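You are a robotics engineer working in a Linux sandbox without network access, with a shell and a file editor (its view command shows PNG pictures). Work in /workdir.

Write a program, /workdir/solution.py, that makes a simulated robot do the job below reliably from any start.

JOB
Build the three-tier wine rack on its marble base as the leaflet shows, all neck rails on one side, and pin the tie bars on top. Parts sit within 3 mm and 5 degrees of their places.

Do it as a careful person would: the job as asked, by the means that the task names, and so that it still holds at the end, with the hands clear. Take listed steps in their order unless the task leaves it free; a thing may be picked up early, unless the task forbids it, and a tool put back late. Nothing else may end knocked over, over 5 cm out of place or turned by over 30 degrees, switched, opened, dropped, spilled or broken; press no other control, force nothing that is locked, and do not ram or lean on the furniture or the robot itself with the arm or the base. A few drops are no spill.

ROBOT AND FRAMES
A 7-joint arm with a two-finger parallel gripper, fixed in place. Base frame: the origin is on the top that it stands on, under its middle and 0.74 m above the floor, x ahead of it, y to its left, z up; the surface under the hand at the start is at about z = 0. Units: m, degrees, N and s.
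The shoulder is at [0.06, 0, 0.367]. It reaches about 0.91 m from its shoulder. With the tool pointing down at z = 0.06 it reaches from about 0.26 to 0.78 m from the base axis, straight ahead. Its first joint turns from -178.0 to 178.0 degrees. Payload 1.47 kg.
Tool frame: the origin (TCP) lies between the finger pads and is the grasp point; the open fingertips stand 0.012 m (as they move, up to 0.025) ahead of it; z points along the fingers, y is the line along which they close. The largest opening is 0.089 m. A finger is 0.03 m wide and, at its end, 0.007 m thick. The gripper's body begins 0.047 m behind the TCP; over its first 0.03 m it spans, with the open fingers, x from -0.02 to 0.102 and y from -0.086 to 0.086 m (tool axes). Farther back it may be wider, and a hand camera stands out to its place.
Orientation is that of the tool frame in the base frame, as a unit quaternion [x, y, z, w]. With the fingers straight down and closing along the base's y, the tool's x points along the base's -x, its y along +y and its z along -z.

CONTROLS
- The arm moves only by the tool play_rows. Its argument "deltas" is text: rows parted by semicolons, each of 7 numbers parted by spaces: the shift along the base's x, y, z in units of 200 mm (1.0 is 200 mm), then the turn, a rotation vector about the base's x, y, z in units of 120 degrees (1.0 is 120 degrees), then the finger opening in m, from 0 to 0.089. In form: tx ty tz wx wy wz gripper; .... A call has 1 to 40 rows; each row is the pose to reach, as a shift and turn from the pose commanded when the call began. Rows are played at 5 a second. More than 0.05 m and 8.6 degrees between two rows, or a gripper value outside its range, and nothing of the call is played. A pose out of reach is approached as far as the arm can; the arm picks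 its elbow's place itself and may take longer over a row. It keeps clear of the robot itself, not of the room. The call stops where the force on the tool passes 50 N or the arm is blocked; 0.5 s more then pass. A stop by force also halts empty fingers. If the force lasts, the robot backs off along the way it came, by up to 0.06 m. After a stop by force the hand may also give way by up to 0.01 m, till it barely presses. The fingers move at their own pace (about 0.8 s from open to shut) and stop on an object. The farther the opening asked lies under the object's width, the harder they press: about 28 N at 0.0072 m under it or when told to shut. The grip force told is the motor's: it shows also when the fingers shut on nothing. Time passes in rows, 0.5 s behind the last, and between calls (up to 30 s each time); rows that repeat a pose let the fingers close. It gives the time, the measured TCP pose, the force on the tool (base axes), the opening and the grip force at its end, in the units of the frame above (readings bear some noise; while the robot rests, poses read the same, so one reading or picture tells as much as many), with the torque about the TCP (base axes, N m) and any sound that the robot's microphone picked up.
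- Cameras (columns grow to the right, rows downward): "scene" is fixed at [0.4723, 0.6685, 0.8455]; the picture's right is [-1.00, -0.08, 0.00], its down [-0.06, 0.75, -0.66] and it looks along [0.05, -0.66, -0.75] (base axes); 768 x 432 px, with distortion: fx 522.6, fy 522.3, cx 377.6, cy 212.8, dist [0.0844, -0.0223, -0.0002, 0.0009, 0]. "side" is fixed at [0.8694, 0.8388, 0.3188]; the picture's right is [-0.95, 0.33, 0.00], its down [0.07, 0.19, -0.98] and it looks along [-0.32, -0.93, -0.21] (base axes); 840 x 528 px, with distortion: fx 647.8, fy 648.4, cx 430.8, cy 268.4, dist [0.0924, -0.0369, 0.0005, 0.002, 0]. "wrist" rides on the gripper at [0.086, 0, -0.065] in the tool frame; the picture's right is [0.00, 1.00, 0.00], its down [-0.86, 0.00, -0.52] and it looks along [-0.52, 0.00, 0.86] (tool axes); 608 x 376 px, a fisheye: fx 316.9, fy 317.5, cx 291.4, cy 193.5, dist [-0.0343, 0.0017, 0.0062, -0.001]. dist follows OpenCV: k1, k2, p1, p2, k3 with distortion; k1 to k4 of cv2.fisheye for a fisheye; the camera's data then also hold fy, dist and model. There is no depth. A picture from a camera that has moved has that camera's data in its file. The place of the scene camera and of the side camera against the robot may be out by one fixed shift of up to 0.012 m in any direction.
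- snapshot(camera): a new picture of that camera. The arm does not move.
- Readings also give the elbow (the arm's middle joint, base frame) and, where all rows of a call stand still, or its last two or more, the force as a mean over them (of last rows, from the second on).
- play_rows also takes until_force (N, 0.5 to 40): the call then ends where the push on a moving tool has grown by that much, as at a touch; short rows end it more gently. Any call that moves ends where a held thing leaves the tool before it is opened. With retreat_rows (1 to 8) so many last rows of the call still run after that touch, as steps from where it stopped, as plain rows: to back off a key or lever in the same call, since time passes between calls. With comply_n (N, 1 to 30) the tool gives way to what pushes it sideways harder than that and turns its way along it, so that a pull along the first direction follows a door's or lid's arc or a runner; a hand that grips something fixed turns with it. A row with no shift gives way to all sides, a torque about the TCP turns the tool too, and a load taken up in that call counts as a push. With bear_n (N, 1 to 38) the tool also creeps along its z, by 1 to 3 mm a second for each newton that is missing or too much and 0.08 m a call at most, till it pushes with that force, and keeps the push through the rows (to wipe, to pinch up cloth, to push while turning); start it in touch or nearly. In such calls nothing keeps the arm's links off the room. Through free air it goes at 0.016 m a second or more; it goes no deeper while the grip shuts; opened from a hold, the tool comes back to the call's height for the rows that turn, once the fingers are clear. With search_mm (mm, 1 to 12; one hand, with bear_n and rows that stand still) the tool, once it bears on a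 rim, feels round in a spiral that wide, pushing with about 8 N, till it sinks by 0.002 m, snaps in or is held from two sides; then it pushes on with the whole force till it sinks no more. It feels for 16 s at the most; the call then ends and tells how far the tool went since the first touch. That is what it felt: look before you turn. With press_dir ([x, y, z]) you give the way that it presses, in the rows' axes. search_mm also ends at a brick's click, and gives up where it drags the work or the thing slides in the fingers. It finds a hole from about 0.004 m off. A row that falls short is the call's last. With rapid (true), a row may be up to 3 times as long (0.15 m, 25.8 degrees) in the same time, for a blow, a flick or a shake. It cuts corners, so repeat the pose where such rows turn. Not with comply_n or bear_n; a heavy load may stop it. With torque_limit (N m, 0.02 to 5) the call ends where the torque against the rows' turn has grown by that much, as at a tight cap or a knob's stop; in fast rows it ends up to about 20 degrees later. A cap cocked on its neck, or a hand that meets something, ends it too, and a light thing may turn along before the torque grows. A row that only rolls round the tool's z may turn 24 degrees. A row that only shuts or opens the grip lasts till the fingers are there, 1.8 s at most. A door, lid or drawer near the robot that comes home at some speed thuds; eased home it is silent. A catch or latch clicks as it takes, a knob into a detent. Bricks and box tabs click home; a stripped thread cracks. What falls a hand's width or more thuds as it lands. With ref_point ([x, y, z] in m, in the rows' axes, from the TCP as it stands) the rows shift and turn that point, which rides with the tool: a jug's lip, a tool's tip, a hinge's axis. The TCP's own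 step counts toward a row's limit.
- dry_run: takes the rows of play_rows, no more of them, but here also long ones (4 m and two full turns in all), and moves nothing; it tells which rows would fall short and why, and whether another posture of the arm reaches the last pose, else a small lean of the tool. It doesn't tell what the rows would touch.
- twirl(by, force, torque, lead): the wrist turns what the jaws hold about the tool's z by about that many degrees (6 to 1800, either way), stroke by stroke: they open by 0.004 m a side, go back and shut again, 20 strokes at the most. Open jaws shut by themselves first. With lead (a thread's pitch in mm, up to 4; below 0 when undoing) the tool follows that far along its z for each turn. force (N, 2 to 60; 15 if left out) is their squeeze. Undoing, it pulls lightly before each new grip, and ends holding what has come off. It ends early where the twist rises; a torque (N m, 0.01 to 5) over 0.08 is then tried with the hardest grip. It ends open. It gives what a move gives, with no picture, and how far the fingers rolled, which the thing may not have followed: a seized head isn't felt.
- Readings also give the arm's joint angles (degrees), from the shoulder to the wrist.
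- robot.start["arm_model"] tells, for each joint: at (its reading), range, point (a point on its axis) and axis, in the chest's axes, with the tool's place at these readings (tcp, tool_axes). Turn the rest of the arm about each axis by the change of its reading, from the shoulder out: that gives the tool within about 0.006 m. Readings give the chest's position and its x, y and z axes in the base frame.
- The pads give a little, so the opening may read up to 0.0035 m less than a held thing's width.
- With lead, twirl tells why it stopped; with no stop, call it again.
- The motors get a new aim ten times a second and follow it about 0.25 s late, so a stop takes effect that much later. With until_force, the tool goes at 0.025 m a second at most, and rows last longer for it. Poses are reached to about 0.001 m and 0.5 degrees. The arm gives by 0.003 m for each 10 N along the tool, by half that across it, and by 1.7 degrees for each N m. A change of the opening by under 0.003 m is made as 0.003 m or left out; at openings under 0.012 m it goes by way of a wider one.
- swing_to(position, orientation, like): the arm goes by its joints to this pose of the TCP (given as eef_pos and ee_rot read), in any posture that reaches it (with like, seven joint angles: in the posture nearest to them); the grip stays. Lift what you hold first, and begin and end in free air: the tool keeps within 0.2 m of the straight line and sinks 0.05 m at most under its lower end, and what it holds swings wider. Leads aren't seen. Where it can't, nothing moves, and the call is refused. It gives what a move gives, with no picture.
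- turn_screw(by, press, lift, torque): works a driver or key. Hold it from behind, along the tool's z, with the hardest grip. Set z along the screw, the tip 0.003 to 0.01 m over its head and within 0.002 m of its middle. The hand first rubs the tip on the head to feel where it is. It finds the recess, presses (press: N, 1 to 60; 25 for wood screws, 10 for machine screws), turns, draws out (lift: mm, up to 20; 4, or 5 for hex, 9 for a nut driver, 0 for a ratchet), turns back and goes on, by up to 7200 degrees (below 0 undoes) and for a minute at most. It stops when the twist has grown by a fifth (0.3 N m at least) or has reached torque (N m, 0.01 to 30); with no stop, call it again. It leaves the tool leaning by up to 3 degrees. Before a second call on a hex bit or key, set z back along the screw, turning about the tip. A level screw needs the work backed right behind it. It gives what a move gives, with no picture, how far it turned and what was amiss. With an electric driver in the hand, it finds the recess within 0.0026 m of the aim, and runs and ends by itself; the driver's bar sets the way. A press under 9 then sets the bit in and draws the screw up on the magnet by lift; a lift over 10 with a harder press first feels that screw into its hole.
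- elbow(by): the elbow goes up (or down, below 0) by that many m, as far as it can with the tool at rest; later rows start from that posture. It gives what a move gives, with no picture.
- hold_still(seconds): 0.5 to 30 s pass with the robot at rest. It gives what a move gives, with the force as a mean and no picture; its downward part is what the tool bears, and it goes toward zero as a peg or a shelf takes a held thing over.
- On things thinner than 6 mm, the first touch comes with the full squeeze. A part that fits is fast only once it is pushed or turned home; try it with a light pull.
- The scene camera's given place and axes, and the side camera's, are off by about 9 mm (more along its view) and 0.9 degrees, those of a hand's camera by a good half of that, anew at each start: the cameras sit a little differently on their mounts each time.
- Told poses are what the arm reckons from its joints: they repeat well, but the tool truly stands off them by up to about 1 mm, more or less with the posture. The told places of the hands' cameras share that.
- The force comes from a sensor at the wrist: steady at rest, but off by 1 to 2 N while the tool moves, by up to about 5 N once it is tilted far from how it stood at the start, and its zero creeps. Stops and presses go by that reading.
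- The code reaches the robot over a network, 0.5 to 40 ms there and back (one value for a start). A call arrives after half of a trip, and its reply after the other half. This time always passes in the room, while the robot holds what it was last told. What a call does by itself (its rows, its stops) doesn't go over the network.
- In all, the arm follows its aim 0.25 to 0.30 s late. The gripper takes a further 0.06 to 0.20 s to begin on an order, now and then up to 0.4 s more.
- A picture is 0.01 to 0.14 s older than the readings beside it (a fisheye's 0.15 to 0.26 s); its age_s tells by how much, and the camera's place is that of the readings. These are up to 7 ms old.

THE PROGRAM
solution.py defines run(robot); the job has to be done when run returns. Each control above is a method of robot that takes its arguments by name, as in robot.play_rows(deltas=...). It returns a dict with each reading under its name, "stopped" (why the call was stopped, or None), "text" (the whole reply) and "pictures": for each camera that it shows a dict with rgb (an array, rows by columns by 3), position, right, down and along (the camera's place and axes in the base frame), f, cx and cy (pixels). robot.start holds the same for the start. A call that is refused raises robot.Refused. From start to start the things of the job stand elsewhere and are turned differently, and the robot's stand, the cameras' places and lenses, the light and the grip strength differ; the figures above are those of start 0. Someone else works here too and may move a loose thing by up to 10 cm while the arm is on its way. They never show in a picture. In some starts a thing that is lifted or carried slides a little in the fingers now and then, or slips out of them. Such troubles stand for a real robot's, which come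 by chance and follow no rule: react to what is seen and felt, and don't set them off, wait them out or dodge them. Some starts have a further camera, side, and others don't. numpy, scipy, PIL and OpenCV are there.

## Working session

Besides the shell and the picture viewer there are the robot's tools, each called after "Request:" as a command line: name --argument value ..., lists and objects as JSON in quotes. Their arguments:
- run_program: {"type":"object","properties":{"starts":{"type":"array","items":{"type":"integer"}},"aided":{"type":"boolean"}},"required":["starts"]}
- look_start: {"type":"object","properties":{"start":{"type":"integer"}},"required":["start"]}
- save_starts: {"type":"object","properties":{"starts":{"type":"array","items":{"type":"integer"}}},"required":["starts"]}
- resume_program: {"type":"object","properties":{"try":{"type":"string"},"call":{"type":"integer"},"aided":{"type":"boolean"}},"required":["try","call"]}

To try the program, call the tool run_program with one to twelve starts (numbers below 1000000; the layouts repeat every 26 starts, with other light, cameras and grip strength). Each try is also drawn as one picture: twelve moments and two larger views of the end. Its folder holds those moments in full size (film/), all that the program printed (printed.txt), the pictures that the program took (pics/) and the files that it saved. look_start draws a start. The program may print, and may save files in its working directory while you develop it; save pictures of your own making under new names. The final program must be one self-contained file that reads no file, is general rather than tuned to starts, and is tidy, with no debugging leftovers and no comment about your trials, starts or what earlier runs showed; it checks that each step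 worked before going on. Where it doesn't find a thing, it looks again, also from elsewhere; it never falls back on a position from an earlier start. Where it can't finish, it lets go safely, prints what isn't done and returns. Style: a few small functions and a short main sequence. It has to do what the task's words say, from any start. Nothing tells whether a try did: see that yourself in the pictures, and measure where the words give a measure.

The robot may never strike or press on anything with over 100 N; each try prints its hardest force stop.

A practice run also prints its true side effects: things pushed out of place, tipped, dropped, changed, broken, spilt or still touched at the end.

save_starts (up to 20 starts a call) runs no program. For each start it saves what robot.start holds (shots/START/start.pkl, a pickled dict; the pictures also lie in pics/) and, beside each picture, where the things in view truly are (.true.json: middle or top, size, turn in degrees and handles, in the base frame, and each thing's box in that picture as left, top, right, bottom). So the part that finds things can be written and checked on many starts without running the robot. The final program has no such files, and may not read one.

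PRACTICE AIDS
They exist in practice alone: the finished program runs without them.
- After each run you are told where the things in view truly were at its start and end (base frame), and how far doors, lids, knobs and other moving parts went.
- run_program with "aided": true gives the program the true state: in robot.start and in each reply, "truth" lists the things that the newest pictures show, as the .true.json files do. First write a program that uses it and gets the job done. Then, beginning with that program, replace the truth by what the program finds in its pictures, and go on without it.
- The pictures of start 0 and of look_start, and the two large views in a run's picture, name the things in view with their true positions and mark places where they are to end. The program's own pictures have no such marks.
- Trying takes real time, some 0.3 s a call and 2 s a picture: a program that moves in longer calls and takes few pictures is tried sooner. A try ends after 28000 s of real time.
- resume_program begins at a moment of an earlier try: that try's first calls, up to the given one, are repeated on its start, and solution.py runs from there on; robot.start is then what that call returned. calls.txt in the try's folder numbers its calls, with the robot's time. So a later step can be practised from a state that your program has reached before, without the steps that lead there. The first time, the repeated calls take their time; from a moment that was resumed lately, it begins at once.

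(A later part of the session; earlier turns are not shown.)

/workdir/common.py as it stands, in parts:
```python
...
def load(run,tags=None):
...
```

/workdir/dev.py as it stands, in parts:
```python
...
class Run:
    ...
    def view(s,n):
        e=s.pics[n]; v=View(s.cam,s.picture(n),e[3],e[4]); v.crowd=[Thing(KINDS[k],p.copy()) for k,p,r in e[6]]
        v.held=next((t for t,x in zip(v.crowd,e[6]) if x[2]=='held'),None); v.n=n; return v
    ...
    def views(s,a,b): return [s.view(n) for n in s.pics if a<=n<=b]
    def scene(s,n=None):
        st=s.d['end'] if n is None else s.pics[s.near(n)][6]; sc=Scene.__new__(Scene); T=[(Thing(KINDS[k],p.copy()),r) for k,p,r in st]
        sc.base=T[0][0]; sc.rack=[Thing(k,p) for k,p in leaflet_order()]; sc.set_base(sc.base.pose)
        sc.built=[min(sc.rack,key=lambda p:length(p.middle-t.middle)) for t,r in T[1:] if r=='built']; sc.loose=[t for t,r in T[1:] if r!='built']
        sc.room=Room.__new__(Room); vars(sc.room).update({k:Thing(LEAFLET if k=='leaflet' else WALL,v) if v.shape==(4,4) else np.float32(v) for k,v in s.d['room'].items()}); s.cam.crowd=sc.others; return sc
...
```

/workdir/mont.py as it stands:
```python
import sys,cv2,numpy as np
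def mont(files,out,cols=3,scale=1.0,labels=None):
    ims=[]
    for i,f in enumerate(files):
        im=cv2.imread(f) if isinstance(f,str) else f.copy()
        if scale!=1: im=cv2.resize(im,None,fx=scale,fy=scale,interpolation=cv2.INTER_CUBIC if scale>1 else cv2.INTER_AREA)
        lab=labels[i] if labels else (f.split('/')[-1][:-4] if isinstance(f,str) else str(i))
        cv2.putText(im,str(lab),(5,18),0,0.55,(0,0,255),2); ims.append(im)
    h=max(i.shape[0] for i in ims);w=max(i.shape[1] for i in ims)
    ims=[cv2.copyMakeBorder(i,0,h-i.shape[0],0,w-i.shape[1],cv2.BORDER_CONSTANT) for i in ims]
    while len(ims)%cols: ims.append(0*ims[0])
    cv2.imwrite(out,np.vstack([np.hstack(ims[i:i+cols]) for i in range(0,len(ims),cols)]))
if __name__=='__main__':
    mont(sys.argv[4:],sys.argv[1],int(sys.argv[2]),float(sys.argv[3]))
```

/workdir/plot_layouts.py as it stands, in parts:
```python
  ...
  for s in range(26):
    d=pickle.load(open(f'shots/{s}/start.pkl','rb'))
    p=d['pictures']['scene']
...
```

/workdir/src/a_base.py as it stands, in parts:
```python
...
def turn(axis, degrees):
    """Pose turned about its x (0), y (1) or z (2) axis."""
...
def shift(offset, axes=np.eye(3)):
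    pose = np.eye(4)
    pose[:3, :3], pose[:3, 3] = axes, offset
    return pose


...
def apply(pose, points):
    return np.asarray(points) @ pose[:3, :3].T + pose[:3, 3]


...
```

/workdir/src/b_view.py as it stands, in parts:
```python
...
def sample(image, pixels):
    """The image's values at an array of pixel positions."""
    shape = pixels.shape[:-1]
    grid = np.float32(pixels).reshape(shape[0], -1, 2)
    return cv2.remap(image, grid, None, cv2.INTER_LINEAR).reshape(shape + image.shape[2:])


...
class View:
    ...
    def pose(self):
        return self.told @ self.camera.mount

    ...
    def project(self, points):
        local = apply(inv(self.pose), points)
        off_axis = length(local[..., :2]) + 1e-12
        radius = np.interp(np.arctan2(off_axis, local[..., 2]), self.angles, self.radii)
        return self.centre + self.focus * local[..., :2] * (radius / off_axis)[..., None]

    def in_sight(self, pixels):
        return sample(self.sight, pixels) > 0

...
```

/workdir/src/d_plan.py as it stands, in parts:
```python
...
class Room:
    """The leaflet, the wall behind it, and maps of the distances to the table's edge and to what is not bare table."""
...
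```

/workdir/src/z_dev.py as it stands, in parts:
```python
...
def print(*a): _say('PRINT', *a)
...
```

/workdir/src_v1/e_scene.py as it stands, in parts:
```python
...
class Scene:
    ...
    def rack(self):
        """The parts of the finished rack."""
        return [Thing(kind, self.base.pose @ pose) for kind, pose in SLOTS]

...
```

View /workdir/v/a.png

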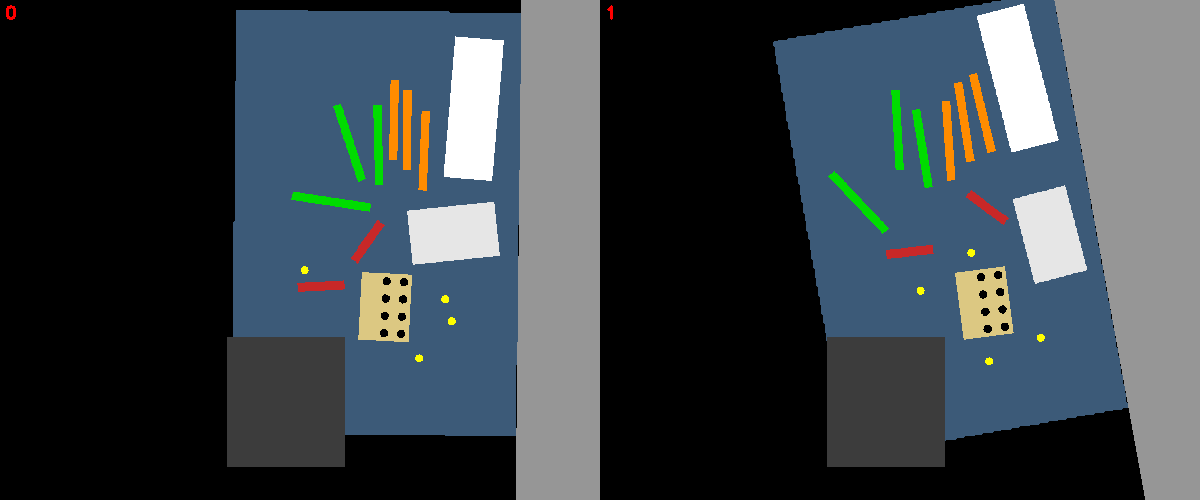

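```bash
cd /workdir && ls runs/013_start226 runs/013_start226/film | head -40; ls shots | head -40; cat > t18.py <<'E'
from dev import *
ims=[]
for s in (226,227):
    f=sorted(glob.glob(f'runs/013_start{s}/film/*'))
    ims+= [cv2.resize(cv2.imread(x),(600,360)) for x in f[-2:]]
mont(ims,'v/a.png',2)
E
python3 t18.py
```

```text
runs/013_start226:
calls.txt
film
film.png
log.pkl
pics
printed.txt
solution.py
trace.txt

runs/013_start226/film:
00_0s.png
01_36s.png
02_103s.png
03_150s.png
04_250s.png
05_359s.png
06_554s.png
07_758s.png
08_964s.png
09_1129s.png
10_1387s.png
11_1596s.png
0
1
10
11
12
13
14
15
16
17
18
19
2
20
21
22
23
24
25
3
4
5
6
7
8
9
```

View /workdir/v/a.png

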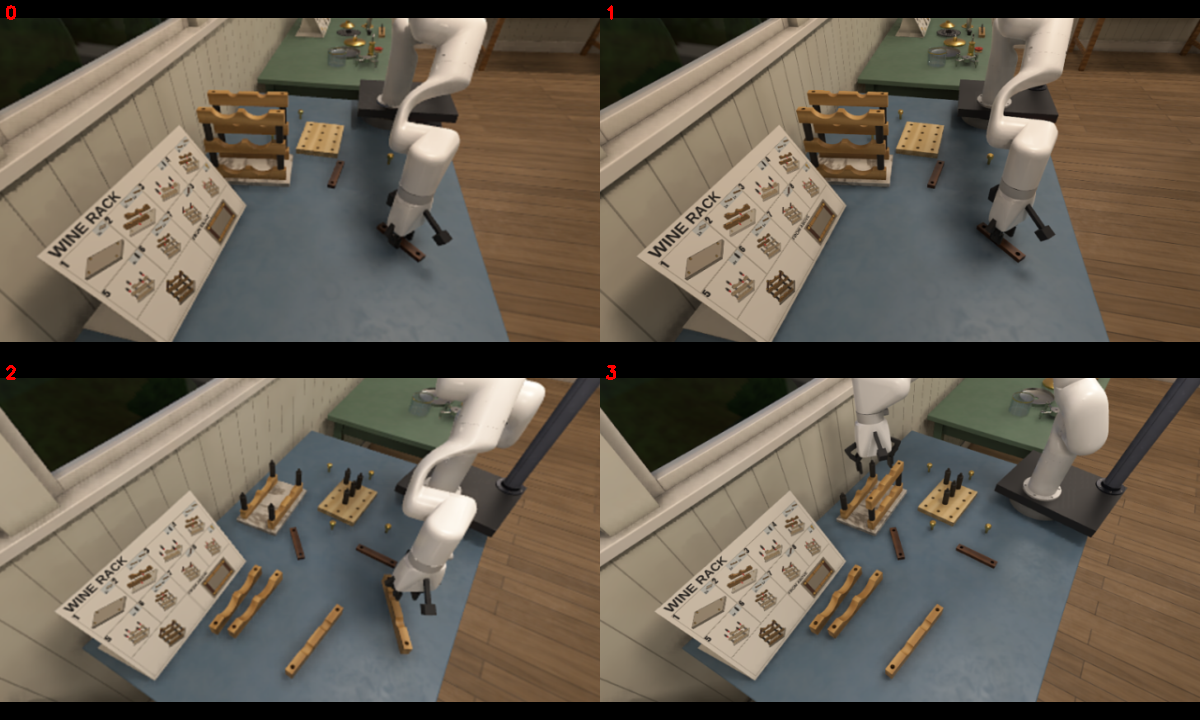

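```bash
cd /workdir && cat > t18.py <<'E'
from dev import *
r=Run(226); sc=r.scene(); W=sc.room.wall.pose@shift([-0.5,0,0])@turn(1,6)
# views that look toward the wall
L=[]
for n in r.pics:
    p=r.pics[n][2]; a=np.array(p['along'])@W[:3,:3]; e=apply(inv(W),p['position'])
    if a[0]>0.3: L.append(n); print(n,np.round(e,2),np.round(a,2))
E
python3 t18.py | awk '!s[$2$3$4]++' | head -40
```

```text
40 [-0.3   0.51  0.32] [ 0.31 -0.17 -0.93]
51 [-0.63  0.71  0.32] [ 0.35  0.05 -0.93]
123 [-0.51  0.37  0.32] [ 0.33 -0.15 -0.93]
212 [-0.15  0.49  0.31] [ 0.39 -0.53 -0.76]
315 [-0.72  0.75  0.14] [ 0.37 -0.36 -0.86]
323 [-0.72  0.75  0.2 ] [ 0.37 -0.37 -0.85]
346 [-0.77  0.65  0.32] [ 0.33  0.13 -0.93]
368 [-0.57  0.44  0.32] [ 0.36 -0.06 -0.93]
386 [-0.3   0.52  0.44] [ 0.31 -0.18 -0.93]
412 [-0.71  0.76  0.2 ] [ 0.31 -0.41 -0.86]
440 [-0.72  0.75  0.19] [ 0.37 -0.36 -0.85]
```

```bash
cd /workdir && cat > t18.py <<'E'
from dev import *
ims=[]
for s in (226,227):
    r=Run(s); sc=r.scene(); W=sc.room.wall.pose@shift([-0.5,0,0])@turn(1,6)
    L=[]
    for n in r.pics:
        if n>260: break
        v=r.view(n); ys=np.linspace(-0.3,1.2,60)
        P=apply(W,np.c_[0*ys+0.04,ys,0*ys+0.2]); k=v.in_sight(v.project(P)).sum(); L.append((k,n))
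    L.sort(reverse=True); print(L[:10])
    for k,n in L[:3]:
        v=r.view(n); im=np.uint8(np.clip(v.rgb[...,::-1],0,255)).copy(); ys=np.linspace(-0.3,1.2,100); print(n,np.round(apply(inv(W),v.pose[:3,3]),2))
        for x,z,c in ((0,0,(0,0,255)),(0.04,0.2,(0,255,0))):
            for p in v.project(apply(W,np.c_[0*ys+x,ys,0*ys+z])): cv2.circle(im,np.int32(p),1,c,-1)
        ims.append(im)
mont(ims,'v/a.png',3)
E
python3 t18.py
```

```text
[(np.int64(19), 26), (np.int64(12), 218), (np.int64(12), 28), (np.int64(11), 229), (np.int64(11), 212), (np.int64(10), 235), (np.int64(6), 1), (np.int64(0), 255), (np.int64(0), 250), (np.int64(0), 244)]
26 [-0.27  0.45  0.51]
218 [-0.15  0.49  0.31]
28 [-0.48  0.57  0.51]
[(np.int64(19), 25), (np.int64(12), 27), (np.int64(6), 1), (np.int64(2), 244), (np.int64(2), 242), (np.int64(2), 238), (np.int64(2), 236), (np.int64(2), 234), (np.int64(2), 225), (np.int64(2), 34)]
25 [-0.27  0.43  0.5 ]
27 [-0.46  0.56  0.5 ]
1 [-0.28  0.11  0.39]
```

View /workdir/v/a.png

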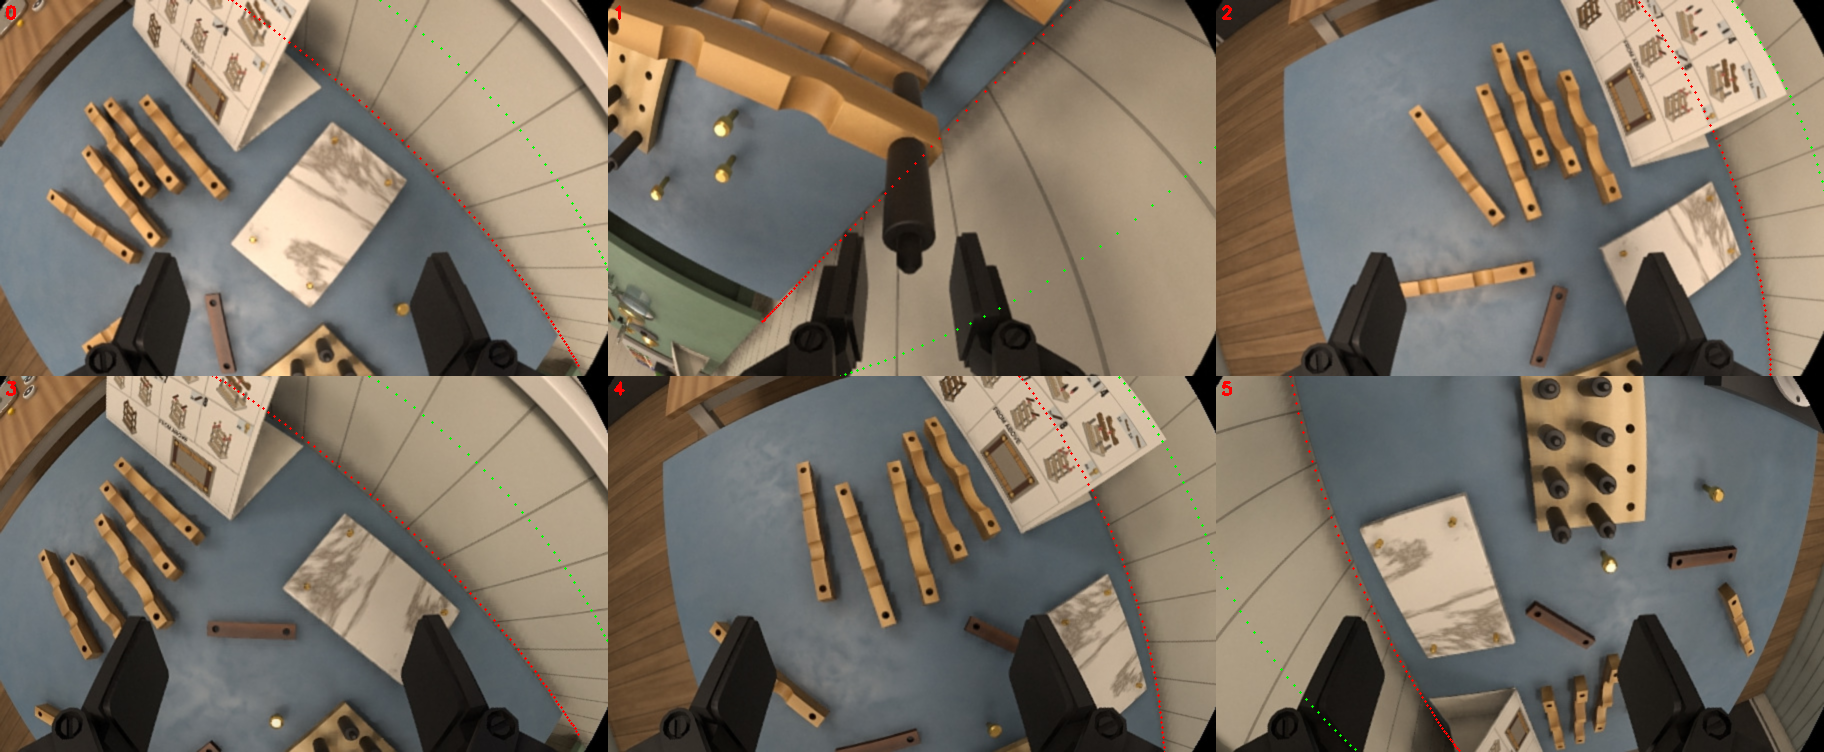

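```bash
cd /workdir && cat > t18.py <<'E'
from dev import *
from scipy.ndimage import gaussian_filter1d as gf
for s,ns in ((226,(26,28,218,212,229,235)),(227,(25,27,1))):
    r=Run(s); sc=r.scene(); W=sc.room.wall.pose@shift([-0.5,0,0])@turn(1,6); V=[r.view(n) for n in ns]; out=[]
    for d in np.arange(0,0.2,0.01):
        Y,Z=np.meshgrid(np.arange(-0.1,0.62,0.002),np.arange(0.02,0.2,0.01)); P=apply(W,np.dstack([0*Y+d,Y,Z])); sig=[]
        for v in V:
            px=v.project(P); g=np.where(v.in_sight(px),sample(v.rgb,px)[...,1],np.nan); g=np.clip(g-gf(g,6,axis=1),-15,3); sig.append(np.nan_to_num(np.nanmedian(np.r_[g,np.zeros((1,g.shape[1]))],0)))
        sig=np.array(sig); out.append(int((sig.sum(0)**2).sum()-(sig**2).sum()))
    print(s,out)
ims=[cv2.resize(cv2.imread(glob.glob(f'shots/{k}/pics/*scene.png')[0]),(300,170)) for k in range(26)]
mont(ims,'v/a.png',6)
E
python3 t18.py 2>&1 | grep -v Warn
```

```text
226 [10353, 17364, 54384, 17591, 10988, 12442, 12473, 10304, 9253, 8311, 9147, 7101, 6659, 8101, 7332, 6527, 6618, 6491, 5935, 3885]
227 [1391, 614, 12606, 1747, 1523, 1288, 994, 355, 168, -93, -490, -1096, -964, 753, 96, -1541, -677, 107, 252, 129]
```

View /workdir/v/a.png

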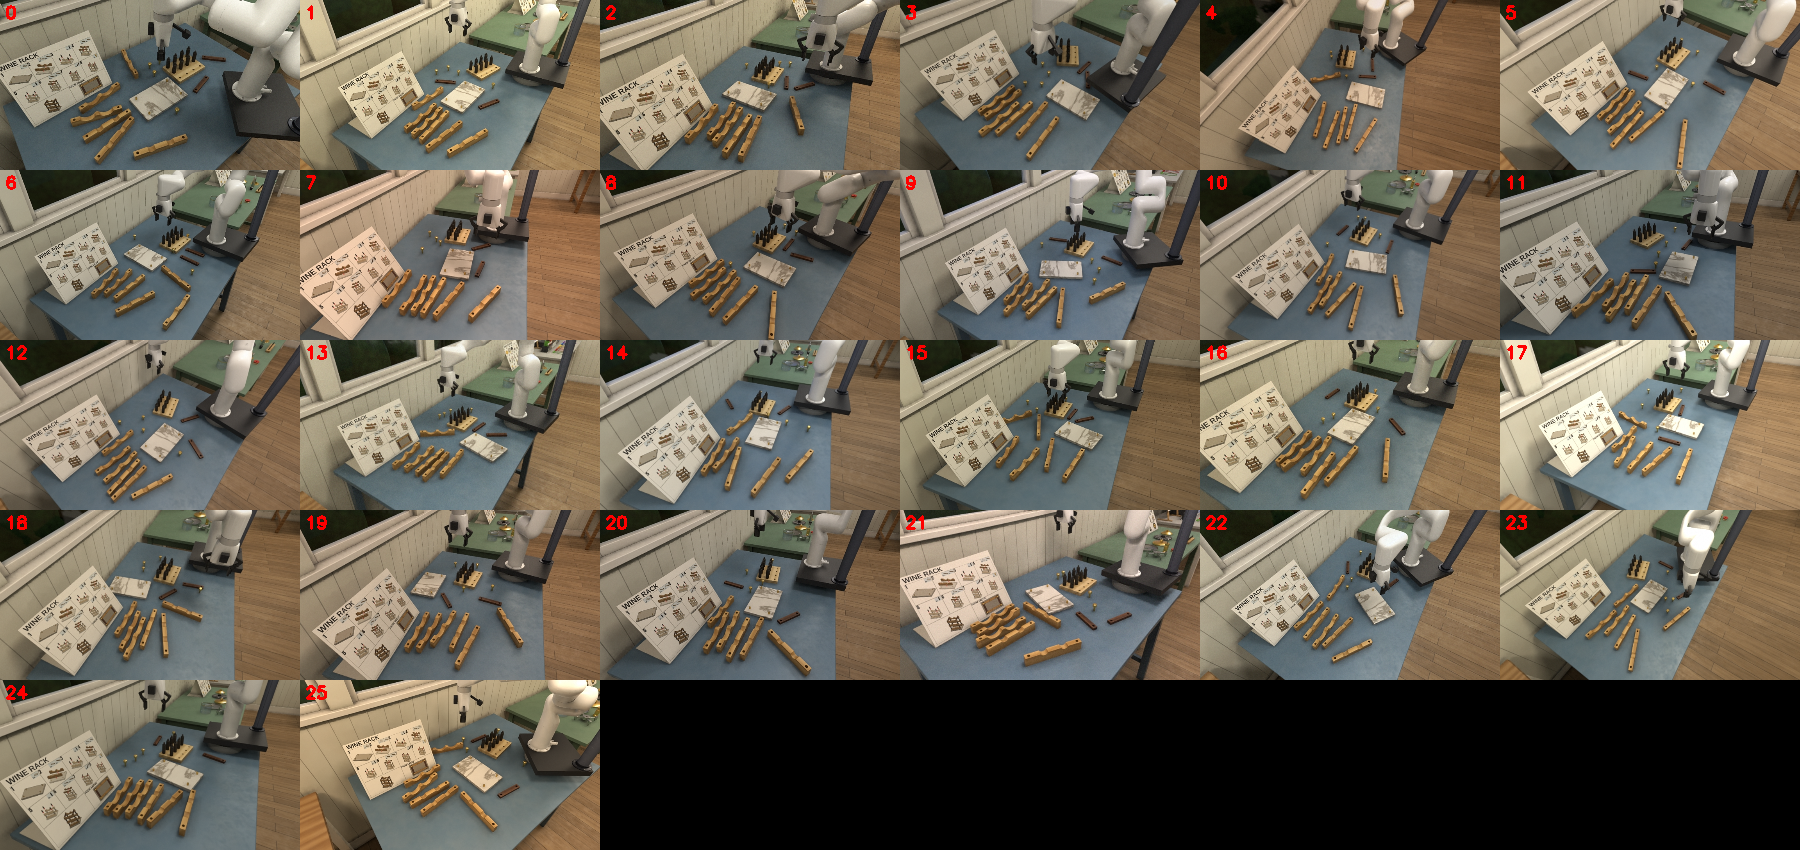

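Request:
save_starts --starts '[226,227,222,224]'

```text
shots/226: start.pkl, pics/000_scene.true.json, pics/000_wrist.true.json, pics/000_side.true.json
shots/227: start.pkl, pics/000_scene.true.json, pics/000_wrist.true.json, pics/000_side.true.json
shots/222: start.pkl, pics/000_scene.true.json, pics/000_wrist.true.json, pics/000_side.true.json
shots/224: start.pkl, pics/000_scene.true.json, pics/000_wrist.true.json, pics/000_side.true.json
```

```bash
cd /workdir && cat > t18.py <<'E'
from dev import *
def proj(p,P):
    R=np.array([p['right'],p['down'],p['along']]); L=(P-np.array(p['position']))@R.T
    K=np.array([[p['f'],0,p['cx']],[0,p['fy'],p['cy']],[0,0,1]])
    return cv2.projectPoints(L.reshape(-1,3),np.zeros(3),np.zeros(3),K,np.array(p['dist']))[0].reshape(P.shape[:-1]+(2,))
ims=[]
for s,ns in ((226,(26,)),(227,(25,))):
    r=Run(s); sc=r.scene(); W=sc.room.wall.pose@shift([-0.5,0,0])@turn(1,6); V=[r.view(n) for n in ns]
    st=pickle.load(open(f'shots/{s}/start.pkl','rb'))['pictures']
    Y,Z=np.meshgrid(np.arange(0.0,1.0,0.0025),np.arange(0.55,0.2,-0.001)); P=apply(W,np.dstack([0*Y,Y,Z]))
    for k in ('scene','side'):
        ims.append(sample(st[k]['rgb'],proj(st[k],P))[...,::-1].copy()); print(k,np.round(apply(inv(W),st[k]['position']),3))
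    ims.append(np.uint8(sample(V[0].rgb,V[0].project(P))[...,::-1]).copy()); print(np.round(apply(inv(W),V[0].pose[:3,3]),3))
for im in ims:
    for z in range(220,550,20): cv2.putText(im,str(z),(0,554-z),0,0.35,(0,0,255)); im[550-z,25:35]=(0,0,255); im[550-z,195:205]=(0,0,255)
mont(ims,'v/a.png',3)
E
python3 t18.py 2>&1 | grep -v Warn
```

```text
scene [-0.506  1.294  0.711]
side [-1.209  1.894  0.728]
[-0.275  0.449  0.506]
scene [-0.659  1.074  0.904]
side [-1.323  1.36   0.544]
[-0.267  0.433  0.5  ]
```

View /workdir/v/a.png

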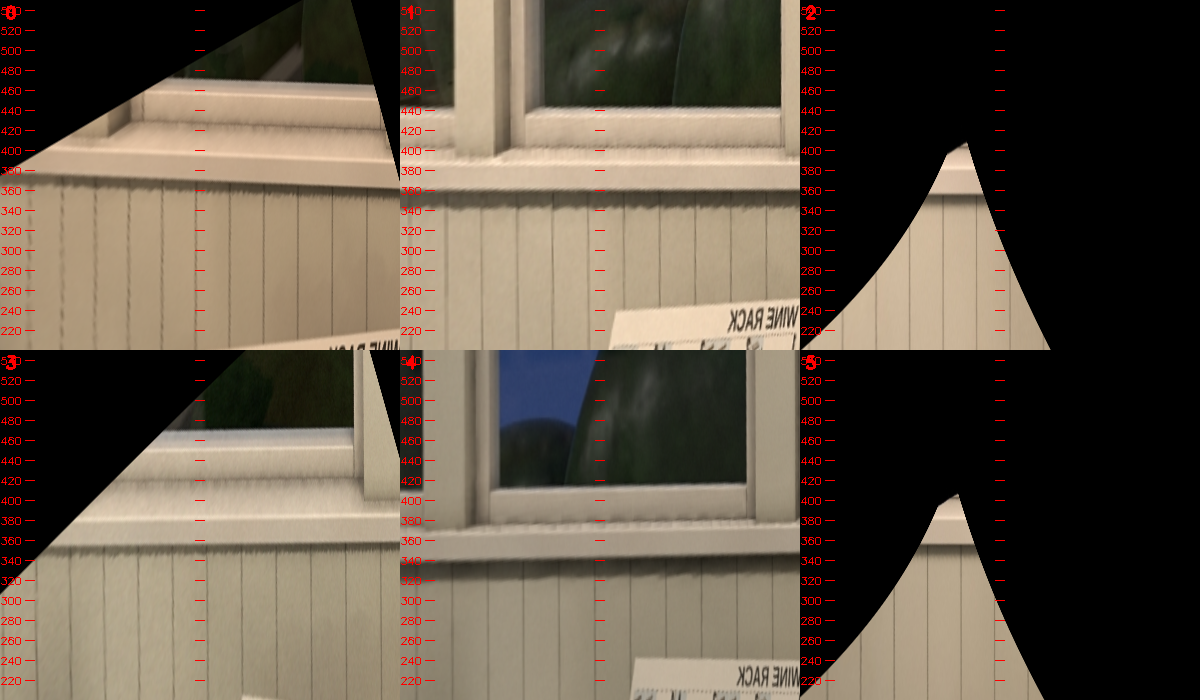

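```bash
cd /workdir && cat > t18.py <<'E'
from dev import *
from scipy.ndimage import gaussian_filter1d as gf
for s in range(208,228):
    try: r=Run(s); sc=r.scene(r.first); V=r.views(2,r.first-1); sc.room=Room(V,sc.base)
    except Exception as e: print(s,'err',repr(e)[:50]); continue
    W=sc.room.wall.pose@shift([-0.5,0,0])@turn(1,6); out=[]; D=np.arange(-0.02,0.07,0.004)
    for d in D:
        Y,Z=np.meshgrid(np.arange(-0.3,0.7,0.002),np.arange(0.02,0.2,0.01)); P=apply(W,np.dstack([0*Y+d,Y,Z])); sig=[]
        for v in V:
            px=v.project(P); g=np.where(v.in_sight(px),sample(v.rgb,px)[...,1],np.nan); g=np.clip(g-gf(g,6,axis=1),-15,3); sig.append(np.nan_to_num(np.nanmedian(np.r_[g,np.zeros((1,g.shape[1]))],0)))
        sig=np.array(sig); out.append(int((sig.sum(0)**2).sum()-(sig**2).sum()))
    print(s,s%26,'wall %.3f'%D[np.argmax(out)],max(out),int(np.median(out)),'slots',[int(-1000*apply(inv(W),sc.rack[k].middle)[0]) for k in range(12,20)])
E
python3 t18.py 2>&1 | grep -v Warn; python3 - <<'E'
import cv2,glob,sys
sys.path.insert(0,'/workdir')
from mont import mont
ims=[cv2.imread(f'/workdir/shots/{k}/pics/000_side.png') for k in (226,227,222,224)]
mont([cv2.resize(i,(700,440)) for i in ims],'/workdir/v/a.png',2)
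E
```

```text
208 err TypeError("unsupported operand type(s) for -: 'Non
209 1 wall 0.020 35659 12312 slots [374, 484, 424, 435, 369, 479, 380, 490]
210 2 wall 0.020 47975 11187 slots [358, 347, 251, 454, 256, 246, 459, 449]
211 err TypeError("unsupported operand type(s) for -: 'Non
212 4 wall 0.020 45168 15361 slots [591, 591, 489, 693, 489, 489, 693, 693]
213 5 wall 0.020 43803 9151 slots [404, 514, 462, 456, 407, 517, 401, 511]
214 6 wall 0.020 69997 7362 slots [323, 312, 216, 419, 221, 210, 424, 414]
215 7 wall 0.020 43863 16195 slots [526, 416, 461, 481, 516, 407, 536, 426]
216 8 wall 0.024 52775 19665 slots [504, 512, 406, 610, 402, 410, 606, 613]
217 9 wall 0.024 43313 12212 slots [351, 402, 286, 466, 261, 312, 441, 492]
218 10 wall 0.024 38338 10814 slots [471, 495, 383, 582, 371, 395, 570, 594]
219 11 wall 0.020 24683 10223 slots [623, 513, 569, 567, 624, 514, 622, 512]
220 12 wall 0.020 72161 7962 slots [520, 410, 465, 464, 520, 410, 519, 409]
221 13 wall 0.020 40951 5162 slots [629, 606, 518, 717, 529, 506, 728, 706]
222 14 wall 0.020 52921 11134 slots [522, 412, 467, 467, 522, 412, 522, 412]
223 15 wall 0.020 50911 6311 slots [598, 575, 487, 686, 498, 475, 698, 675]
224 16 wall 0.020 45634 4966 slots [379, 489, 430, 438, 375, 485, 383, 493]
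225 17 wall 0.024 38840 9199 slots [548, 546, 445, 649, 446, 444, 650, 648]
226 18 wall 0.020 104042 15717 slots [190, 203, 95, 297, 88, 101, 291, 304]
227 19 wall 0.020 79208 13103 slots [193, 84, 131, 146, 186, 76, 201, 91]
```

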